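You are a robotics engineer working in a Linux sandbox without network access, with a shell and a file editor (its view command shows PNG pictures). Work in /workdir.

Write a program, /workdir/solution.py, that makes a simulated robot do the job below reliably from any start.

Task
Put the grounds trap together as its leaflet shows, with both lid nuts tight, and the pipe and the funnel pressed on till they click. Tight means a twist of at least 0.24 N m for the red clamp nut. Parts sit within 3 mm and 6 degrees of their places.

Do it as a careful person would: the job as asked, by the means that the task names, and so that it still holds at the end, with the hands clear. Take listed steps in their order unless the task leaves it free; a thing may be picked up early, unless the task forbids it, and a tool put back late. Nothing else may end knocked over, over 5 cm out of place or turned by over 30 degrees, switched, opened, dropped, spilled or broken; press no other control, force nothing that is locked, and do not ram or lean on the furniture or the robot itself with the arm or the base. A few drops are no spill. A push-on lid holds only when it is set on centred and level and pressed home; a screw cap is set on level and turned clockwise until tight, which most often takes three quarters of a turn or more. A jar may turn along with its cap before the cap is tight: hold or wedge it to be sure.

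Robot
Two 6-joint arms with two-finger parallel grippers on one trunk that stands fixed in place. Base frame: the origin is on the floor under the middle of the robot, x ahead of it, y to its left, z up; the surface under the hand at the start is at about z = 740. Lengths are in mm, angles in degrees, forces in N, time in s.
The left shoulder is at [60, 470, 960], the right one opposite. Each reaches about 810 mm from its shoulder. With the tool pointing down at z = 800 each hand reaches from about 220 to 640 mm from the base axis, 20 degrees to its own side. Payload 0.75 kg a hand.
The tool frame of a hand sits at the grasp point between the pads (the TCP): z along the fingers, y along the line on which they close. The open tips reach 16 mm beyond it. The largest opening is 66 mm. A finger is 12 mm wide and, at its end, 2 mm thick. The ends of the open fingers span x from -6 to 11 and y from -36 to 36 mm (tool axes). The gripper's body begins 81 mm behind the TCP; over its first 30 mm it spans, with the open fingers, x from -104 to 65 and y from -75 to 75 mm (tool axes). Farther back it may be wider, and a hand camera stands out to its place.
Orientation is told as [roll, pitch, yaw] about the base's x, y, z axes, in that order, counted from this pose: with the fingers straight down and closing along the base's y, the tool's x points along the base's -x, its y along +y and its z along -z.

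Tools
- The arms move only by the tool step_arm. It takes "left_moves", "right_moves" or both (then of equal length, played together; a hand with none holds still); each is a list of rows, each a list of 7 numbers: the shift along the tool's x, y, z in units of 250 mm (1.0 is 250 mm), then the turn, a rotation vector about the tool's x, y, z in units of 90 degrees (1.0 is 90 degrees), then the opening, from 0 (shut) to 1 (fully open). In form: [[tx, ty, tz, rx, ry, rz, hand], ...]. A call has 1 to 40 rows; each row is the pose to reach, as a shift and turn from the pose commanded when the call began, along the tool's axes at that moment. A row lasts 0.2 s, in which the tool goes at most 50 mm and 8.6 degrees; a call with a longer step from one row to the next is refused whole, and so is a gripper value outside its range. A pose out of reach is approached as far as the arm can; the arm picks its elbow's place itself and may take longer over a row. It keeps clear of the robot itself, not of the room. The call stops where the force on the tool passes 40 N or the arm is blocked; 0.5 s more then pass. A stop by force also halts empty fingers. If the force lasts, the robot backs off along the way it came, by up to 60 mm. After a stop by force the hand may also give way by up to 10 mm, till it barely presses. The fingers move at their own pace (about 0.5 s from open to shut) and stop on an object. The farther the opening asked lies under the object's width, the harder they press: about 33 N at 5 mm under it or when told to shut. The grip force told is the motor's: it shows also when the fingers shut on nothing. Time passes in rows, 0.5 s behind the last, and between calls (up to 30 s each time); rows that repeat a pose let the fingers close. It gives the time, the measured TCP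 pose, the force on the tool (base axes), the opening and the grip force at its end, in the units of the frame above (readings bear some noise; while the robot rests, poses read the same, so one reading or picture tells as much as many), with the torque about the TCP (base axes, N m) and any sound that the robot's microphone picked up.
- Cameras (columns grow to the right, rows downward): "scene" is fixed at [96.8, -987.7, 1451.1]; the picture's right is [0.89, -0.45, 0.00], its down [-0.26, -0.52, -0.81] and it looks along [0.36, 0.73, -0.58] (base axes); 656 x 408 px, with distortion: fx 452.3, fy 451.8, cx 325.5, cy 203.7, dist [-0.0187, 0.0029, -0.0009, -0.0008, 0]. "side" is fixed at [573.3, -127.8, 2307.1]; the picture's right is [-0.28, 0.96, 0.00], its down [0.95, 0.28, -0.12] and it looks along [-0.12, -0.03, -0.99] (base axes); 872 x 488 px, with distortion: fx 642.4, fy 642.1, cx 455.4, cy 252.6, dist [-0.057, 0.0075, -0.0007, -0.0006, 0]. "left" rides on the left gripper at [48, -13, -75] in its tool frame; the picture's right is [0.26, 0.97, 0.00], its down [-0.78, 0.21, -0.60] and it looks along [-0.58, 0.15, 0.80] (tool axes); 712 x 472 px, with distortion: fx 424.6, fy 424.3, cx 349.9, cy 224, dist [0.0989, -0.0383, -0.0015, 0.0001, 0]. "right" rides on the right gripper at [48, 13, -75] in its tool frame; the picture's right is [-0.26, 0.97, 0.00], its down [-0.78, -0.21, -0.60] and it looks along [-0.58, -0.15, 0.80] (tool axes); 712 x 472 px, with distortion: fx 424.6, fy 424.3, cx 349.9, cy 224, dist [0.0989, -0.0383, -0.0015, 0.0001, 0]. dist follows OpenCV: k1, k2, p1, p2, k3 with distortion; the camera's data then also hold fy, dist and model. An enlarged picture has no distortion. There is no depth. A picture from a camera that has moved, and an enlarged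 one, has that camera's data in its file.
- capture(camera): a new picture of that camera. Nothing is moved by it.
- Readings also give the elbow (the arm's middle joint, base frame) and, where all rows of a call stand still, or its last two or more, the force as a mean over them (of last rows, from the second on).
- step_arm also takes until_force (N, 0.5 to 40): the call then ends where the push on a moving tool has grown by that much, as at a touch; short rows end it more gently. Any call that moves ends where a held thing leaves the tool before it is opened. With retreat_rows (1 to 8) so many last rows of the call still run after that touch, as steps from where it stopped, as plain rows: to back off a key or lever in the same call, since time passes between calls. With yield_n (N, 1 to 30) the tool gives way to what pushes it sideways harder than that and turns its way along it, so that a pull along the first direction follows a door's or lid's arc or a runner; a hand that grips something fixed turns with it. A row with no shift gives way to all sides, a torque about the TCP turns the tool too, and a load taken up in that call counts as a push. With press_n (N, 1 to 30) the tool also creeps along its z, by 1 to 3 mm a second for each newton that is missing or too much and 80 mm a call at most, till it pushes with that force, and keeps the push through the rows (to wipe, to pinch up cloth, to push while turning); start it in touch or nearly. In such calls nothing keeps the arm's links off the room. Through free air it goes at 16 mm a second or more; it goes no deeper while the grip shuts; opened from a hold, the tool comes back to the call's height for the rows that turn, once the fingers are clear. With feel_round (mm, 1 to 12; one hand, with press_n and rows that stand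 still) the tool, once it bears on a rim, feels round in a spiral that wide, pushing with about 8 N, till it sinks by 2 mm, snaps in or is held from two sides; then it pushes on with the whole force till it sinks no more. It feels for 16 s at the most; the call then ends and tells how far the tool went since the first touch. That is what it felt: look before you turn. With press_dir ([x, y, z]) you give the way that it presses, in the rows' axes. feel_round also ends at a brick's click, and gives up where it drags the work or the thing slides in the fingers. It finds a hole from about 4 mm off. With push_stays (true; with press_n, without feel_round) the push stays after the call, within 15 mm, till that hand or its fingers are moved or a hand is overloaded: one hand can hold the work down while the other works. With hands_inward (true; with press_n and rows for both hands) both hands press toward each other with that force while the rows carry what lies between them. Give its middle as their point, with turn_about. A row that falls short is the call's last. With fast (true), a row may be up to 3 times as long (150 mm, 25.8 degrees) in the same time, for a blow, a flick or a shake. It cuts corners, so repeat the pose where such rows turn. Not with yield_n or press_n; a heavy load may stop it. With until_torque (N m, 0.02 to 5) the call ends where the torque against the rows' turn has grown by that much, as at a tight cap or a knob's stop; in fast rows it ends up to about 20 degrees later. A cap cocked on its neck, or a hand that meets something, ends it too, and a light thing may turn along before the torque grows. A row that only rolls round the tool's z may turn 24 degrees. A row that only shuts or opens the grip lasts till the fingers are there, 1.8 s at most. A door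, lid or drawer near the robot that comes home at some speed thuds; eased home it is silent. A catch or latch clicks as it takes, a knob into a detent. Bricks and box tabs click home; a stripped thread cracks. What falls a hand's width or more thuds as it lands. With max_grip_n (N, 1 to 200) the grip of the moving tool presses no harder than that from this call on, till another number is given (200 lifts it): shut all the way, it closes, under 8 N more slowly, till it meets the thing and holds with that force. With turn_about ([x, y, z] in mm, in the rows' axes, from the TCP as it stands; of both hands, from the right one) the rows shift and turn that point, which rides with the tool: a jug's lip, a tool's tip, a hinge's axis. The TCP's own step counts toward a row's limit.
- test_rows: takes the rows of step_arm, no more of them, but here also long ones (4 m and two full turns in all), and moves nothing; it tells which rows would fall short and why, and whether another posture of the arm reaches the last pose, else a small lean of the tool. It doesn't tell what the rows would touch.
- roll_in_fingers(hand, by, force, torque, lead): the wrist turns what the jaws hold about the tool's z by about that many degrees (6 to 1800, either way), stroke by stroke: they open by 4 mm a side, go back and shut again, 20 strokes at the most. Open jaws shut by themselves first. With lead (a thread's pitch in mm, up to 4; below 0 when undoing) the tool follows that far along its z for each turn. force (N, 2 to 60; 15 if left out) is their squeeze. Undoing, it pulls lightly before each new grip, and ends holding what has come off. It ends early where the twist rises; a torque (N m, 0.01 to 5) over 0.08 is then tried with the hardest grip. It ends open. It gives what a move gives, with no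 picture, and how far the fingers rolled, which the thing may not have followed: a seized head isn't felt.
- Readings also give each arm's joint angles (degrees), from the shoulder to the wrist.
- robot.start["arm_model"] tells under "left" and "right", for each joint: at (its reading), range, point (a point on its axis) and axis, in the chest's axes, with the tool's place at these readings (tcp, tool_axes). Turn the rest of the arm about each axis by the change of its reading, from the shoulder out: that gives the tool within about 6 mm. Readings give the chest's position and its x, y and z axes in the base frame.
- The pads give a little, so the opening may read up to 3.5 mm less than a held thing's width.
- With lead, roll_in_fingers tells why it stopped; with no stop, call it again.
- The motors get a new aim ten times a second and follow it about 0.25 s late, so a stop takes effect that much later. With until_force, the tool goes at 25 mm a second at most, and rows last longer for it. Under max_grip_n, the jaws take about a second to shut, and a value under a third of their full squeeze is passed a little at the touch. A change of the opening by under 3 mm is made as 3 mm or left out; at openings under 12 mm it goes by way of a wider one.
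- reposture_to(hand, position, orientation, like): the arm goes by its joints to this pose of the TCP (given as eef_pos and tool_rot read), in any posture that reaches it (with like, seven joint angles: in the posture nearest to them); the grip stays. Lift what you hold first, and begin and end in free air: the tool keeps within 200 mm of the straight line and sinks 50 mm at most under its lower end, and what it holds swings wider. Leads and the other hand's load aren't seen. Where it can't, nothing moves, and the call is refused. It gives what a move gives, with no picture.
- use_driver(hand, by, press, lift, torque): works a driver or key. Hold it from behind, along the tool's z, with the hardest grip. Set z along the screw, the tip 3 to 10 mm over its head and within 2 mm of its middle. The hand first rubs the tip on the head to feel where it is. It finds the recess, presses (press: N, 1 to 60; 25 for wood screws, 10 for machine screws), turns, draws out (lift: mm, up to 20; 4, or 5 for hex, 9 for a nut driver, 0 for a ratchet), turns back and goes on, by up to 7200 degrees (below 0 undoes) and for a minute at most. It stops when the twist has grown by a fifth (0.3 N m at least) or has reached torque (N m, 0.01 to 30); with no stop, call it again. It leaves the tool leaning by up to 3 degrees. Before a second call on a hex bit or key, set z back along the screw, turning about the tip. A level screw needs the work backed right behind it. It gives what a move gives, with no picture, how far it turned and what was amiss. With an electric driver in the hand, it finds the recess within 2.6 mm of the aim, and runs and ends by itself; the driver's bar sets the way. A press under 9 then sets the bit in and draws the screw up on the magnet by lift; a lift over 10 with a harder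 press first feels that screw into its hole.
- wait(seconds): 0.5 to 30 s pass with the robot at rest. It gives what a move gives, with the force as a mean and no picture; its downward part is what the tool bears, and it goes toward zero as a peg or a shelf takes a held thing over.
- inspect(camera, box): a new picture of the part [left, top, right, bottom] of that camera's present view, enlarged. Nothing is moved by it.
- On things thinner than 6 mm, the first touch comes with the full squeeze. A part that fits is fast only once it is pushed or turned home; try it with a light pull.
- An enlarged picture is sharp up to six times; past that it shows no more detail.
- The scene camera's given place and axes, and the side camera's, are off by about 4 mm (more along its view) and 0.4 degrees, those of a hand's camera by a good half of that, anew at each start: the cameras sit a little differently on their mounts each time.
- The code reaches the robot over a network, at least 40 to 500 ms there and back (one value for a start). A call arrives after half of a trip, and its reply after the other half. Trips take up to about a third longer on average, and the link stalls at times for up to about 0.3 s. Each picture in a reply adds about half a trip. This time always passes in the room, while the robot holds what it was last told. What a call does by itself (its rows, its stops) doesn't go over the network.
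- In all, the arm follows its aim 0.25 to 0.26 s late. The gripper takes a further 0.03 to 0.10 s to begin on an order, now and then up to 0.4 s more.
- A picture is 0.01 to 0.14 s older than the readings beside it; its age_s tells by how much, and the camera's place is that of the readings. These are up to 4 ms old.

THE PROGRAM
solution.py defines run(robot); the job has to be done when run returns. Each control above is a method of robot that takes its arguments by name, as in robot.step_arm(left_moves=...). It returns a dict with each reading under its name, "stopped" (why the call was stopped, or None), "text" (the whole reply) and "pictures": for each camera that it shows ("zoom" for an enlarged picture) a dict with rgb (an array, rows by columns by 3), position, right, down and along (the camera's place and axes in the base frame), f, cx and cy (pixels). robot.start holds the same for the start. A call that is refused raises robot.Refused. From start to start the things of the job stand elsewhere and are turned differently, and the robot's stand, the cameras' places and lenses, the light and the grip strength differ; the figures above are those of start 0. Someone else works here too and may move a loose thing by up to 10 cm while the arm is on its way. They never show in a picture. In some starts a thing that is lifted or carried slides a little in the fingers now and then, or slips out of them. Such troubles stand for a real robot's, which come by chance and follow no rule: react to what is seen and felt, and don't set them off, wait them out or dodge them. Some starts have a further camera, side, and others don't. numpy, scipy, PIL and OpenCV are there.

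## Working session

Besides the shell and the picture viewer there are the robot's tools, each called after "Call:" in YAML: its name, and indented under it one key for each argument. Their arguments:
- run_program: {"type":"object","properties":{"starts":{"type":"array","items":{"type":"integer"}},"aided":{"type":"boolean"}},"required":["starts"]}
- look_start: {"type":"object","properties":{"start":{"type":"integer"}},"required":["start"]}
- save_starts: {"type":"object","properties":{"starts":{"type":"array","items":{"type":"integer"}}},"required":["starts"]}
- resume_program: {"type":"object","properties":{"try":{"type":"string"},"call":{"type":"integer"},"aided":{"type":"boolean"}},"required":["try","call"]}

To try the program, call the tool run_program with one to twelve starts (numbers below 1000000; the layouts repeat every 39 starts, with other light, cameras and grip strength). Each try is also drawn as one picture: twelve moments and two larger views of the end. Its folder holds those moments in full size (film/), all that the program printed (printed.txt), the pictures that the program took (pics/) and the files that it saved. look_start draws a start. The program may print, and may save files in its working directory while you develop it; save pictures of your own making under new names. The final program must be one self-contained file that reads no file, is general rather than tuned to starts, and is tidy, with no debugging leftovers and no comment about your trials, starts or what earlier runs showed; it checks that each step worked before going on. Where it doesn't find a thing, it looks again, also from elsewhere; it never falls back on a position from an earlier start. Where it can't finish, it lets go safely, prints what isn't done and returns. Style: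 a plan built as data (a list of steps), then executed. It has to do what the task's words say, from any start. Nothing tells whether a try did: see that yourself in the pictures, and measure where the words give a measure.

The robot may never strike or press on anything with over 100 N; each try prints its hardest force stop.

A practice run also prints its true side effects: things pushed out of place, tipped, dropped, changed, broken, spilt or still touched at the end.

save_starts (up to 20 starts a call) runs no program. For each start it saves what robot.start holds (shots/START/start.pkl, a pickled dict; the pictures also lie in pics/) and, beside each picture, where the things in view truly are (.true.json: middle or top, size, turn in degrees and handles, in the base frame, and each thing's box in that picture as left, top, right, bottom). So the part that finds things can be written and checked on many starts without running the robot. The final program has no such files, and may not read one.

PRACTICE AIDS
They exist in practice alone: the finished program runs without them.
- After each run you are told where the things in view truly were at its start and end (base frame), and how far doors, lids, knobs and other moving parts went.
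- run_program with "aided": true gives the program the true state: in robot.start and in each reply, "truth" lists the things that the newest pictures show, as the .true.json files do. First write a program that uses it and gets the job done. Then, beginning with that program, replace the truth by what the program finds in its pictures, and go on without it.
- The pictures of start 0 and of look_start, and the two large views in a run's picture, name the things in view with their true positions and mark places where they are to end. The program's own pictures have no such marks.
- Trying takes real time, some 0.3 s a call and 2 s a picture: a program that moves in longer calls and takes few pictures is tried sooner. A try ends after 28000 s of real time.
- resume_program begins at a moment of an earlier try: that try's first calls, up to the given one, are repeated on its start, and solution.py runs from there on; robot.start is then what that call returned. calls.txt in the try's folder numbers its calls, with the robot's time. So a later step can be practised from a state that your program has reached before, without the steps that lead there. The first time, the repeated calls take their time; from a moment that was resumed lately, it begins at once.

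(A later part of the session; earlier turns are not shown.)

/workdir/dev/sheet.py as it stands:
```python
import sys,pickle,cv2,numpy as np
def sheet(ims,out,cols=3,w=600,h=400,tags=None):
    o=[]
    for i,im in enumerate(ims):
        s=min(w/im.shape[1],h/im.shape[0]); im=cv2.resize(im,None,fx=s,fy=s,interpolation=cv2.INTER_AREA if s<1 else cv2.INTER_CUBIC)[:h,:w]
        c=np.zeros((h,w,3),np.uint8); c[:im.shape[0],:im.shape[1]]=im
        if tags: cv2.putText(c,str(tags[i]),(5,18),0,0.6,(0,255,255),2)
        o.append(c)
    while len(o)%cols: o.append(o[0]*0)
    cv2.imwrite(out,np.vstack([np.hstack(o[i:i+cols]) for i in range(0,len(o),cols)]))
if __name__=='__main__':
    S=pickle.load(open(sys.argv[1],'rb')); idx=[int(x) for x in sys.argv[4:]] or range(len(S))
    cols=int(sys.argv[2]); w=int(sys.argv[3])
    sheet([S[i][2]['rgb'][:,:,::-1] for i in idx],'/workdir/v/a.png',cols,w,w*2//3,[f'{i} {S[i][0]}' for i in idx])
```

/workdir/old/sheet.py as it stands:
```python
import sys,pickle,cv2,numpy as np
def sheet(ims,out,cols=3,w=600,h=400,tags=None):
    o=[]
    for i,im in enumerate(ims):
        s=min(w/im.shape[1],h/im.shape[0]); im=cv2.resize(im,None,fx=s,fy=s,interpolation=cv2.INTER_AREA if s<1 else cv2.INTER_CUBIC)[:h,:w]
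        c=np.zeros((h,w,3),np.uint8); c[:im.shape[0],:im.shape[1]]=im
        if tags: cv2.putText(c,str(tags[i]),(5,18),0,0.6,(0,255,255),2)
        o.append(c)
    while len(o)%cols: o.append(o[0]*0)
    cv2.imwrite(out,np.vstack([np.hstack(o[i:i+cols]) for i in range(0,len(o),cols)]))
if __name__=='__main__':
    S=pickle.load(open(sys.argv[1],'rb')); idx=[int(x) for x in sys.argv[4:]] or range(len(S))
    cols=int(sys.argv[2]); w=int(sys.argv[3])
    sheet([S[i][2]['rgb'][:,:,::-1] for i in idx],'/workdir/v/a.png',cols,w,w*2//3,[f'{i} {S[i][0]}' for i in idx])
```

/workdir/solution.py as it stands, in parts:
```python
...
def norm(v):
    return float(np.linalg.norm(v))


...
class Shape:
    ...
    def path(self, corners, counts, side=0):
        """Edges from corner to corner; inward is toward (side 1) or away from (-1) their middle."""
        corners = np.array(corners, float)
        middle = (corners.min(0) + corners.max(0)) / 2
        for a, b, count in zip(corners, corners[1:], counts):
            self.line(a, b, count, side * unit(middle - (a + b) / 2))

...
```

```bash
cd /workdir; cmp solution.py old/final_1130.py && cmp solution.py runs/052_start3063/solution.py && echo same; cat > /tmp/m.py <<'EOF'
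import numpy as np
# tank(x,y,yaw) white orange basket lid pipe nut nut funnel
D={
3063:[(306,138,-96),(307,153,84),(302,89,-96),(314,216,-96),(306,137,-95),(296,40),(322,294),(290,-17),(314,222)],
3029:[(334,-18,-91),(334,-4,-91),(334,-68,-91),(335,62,89),(335,-19,-92),(332,-117),(338,138),(330,-174),(337,66)],
3030:[(345,-11,-134),(355,0,-134),(310,-47,-134),(401,46,46),(344,-11,-134),(276,-82),(453,101),(236,-123),(403,51)],
3031:[(356,37,-127),(365,49,-127),(325,-3,-127),(403,102,-127),(356,37,-127),(296,-41),(450,162),(261,-87),(408,105)],
3032:[(275,95,-89),(275,110,91),(276,46,-89),(274,176,91),(274,96,-89),(276,-4),(274,251),(277,-61),(273,181)],
3035:[(353,108,-124),(362,120,-124),(326,66,56),(397,172,56),(354,109,-124),(298,26),(440,237),(266,-22),(402,179)],
3036:[(284,-22,-85),(284,-7,95),(288,-72,-85),(277,59,95),(283,-22,-85),(292,-121),(271,134),(296,-177),(276,62)],
3039:[(331,35,-91),(331,49,-91),(330,-16,-91),(331,115,-91),(331,33,-91),(329,-64),(334,191),(327,-121),(333,118)],
3041:[(304,14,82),(302,-1,-97),(311,63,-98),(292,-64,-97),(303,14,82),(317,112),(283,-141),(324,169),(292,-70)],
3016:[(277,11,-91),(276,26,-91),(276,-38,-91),(278,91,89),(278,12,-91),(275,-88),(278,167),(275,-145),(279,97)]}
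X=[-15,50,-79.5,0,99.5,-156,156,-85]; N='white orange basket lid pipe nut nut funnel'.split()
for s,(t,*ps) in D.items():
    a=np.radians(t[2]); u=np.array([np.cos(a),np.sin(a)])
    e=[np.linalg.norm(np.array(p[:2])-t[:2]-x*u) for p,x in zip(ps,X)]
    y=[abs((p[2]-t[2]+k/2)%k-k/2) for p,k in zip(ps[:4],(180,180,180,360))]
    print(s,' '.join('%s %.1f'%z for z in zip(N,e)),'| max turn',max(y))
EOF
python3 /tmp/m.py
python3 - <<'EOF'
import cv2,glob,sys
sys.path.insert(0,'/workdir/dev')
from sheet import sheet
fs=sorted(glob.glob('/workdir/runs/052_*/film.png'))
sheet([cv2.imread(f)[600:1000,0:640] for f in fs],'/workdir/v/end.png',3,640,400,[f.split('/')[-2] for f in fs])
EOF
grep -n "TIGHT" solution.py; grep -n "#" solution.py | grep -v "# ---" | cut -c1-150
```

```text
same
3063 white 0.6 orange 1.4 basket 1.1 lid 1.0 pipe 1.0 nut 0.9 nut 0.3 funnel 1.0 | max turn 1.0
3029 white 1.0 orange 0.9 basket 0.6 lid 1.4 pipe 0.6 nut 1.3 nut 1.3 funnel 1.8 | max turn 1.0
3030 white 0.5 orange 0.3 basket 0.8 lid 1.0 pipe 0.6 nut 0.4 nut 0.7 funnel 1.4 | max turn 0.0
3031 white 0.0 orange 0.9 basket 1.7 lid 0.0 pipe 1.5 nut 0.4 nut 1.3 funnel 0.9 | max turn 0.0
3032 white 0.3 orange 1.0 basket 1.6 lid 1.4 pipe 0.9 nut 1.7 nut 0.7 funnel 1.1 | max turn 0.0
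3035 white 0.8 orange 1.1 basket 2.0 lid 1.4 pipe 0.8 nut 0.4 nut 0.7 funnel 1.6 | max turn 0.0
3036 white 1.3 orange 0.4 basket 1.8 lid 1.0 pipe 0.7 nut 0.8 nut 1.6 funnel 0.9 | max turn 0.0
3039 white 1.0 orange 1.0 basket 1.5 lid 2.0 pipe 0.6 nut 0.3 nut 1.3 funnel 2.1 | max turn 0.0
3041 white 0.2 orange 0.5 basket 1.2 lid 1.0 pipe 1.0 nut 0.9 nut 1.8 funnel 0.2 | max turn 1.0
3016 white 1.3 orange 1.0 basket 0.6 lid 1.4 pipe 0.6 nut 1.7 nut 0.7 funnel 1.1 | max turn 0.0
2322:SNUG, TIGHT = 0.15, 0.35  # twists on a nut, N m
2615:            stopped = arm.roll(arm.q[5] + 45, 1.2, max_grip_n=200, until_torque=TIGHT)
20:# Poses: 4 x 4 matrices, lengths in mm, angles in degrees
103:# Shapes: the edges that a part shows and the solids that hide them
221:# The kit: each part's origin is the middle of its underside; the tank's x points to its outlet
386:# Pictures, and the edges in them
584:# Beliefs: one Kalman filter over the poses of parts and cameras and the arms' errors
804:# Kinematics: waist, shoulder, elbow, forearm roll, wrist pitch, wrist roll
875:# An arm: where its hand truly is, and how to bring it to a pose in spite of its soft joints
879:SIDEWAYS = np.array([1, 1, 0.35])  # a miss in height counts for less
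898:TROUBLES = (Trouble, ValueError, IndexError)  # the last two: a reckoning came to nothing
971:    STIFFNESS = np.array([2.5, 4.5, 5.5, 1.1, 2.8, 0.3])  # N m for a degree
1238:# The cell: the parts and where they go, what is in the way, and looking
1243:BENCH = (-290.0, -800.0), (412.0, 272.0)  # the free part of the bench, seen from the white baffle in its rack
1371:        baffle.enough = 0.57  # half of its edges match even where it is taken to be some slots off
1397:    tank.least = 24  # under the lid, a stud may be all that shows
1668:# Finding parts whose place isn't known
1858:# Picking and placing; a hold is an arm with one of a part's grips, and costs say how awkward it is
2128:# Sliding the tank to where the hands reach all its seats; it is too heavy to lift
2131:NUDGE = np.array([0.6, 0.6, 0, 0, 0, 0.15])  # how far a part may have shifted on the bench unnoticed
2319:# The steps of the job
2322:SNUG, TIGHT = 0.15, 0.35  # twists on a nut, N m
```

View /workdir/v/end.png

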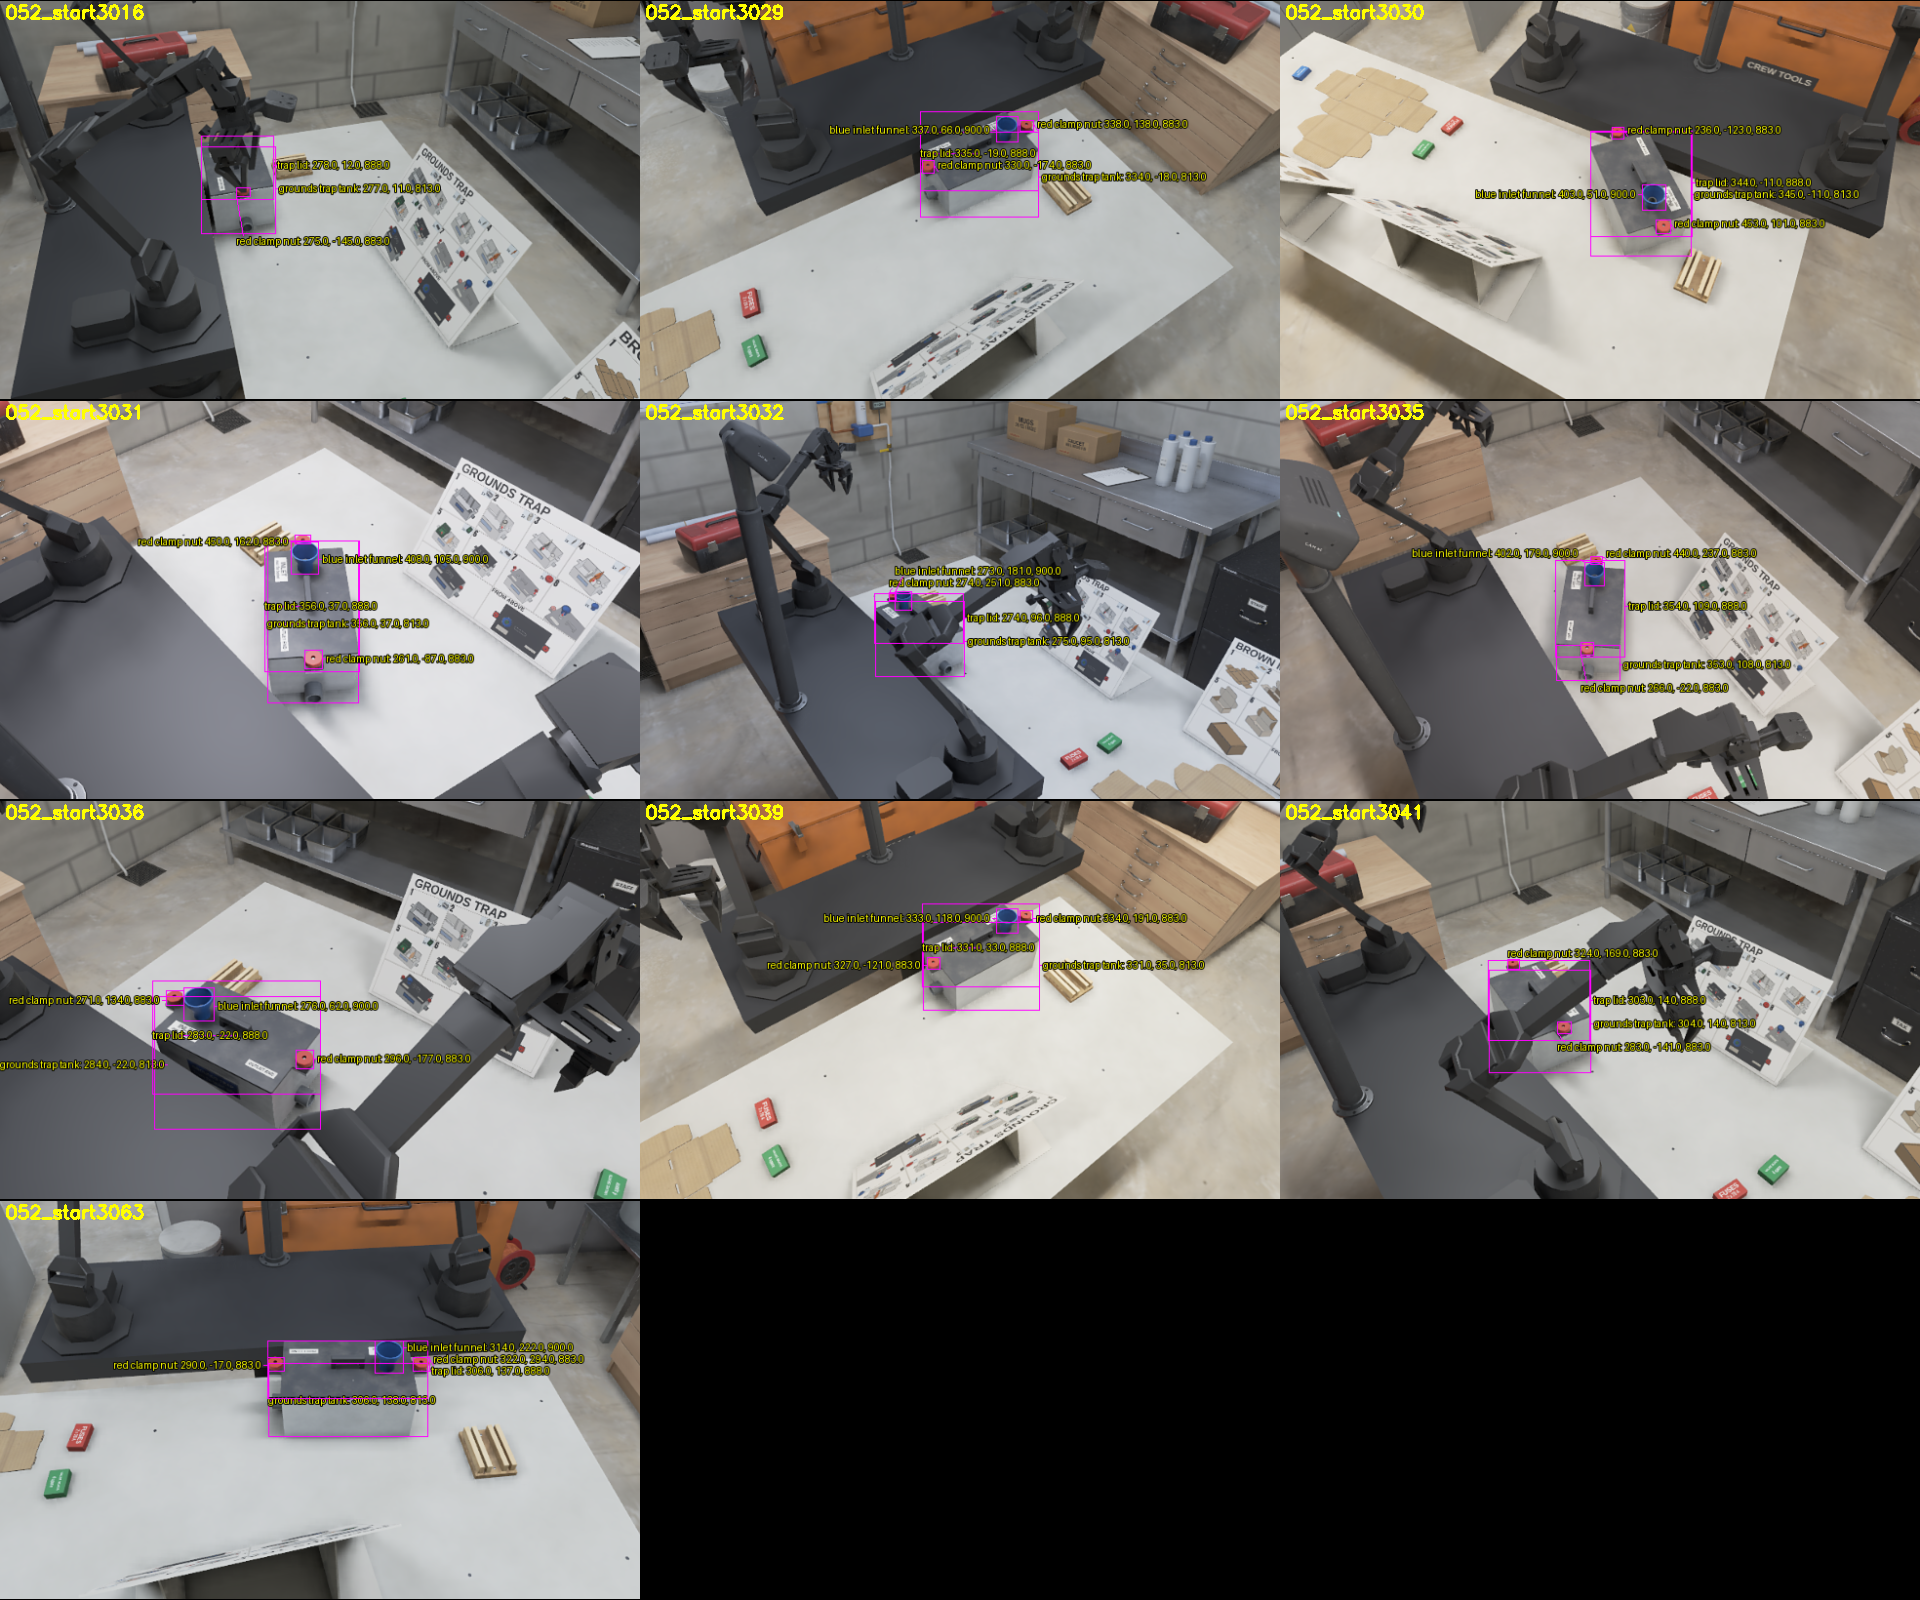

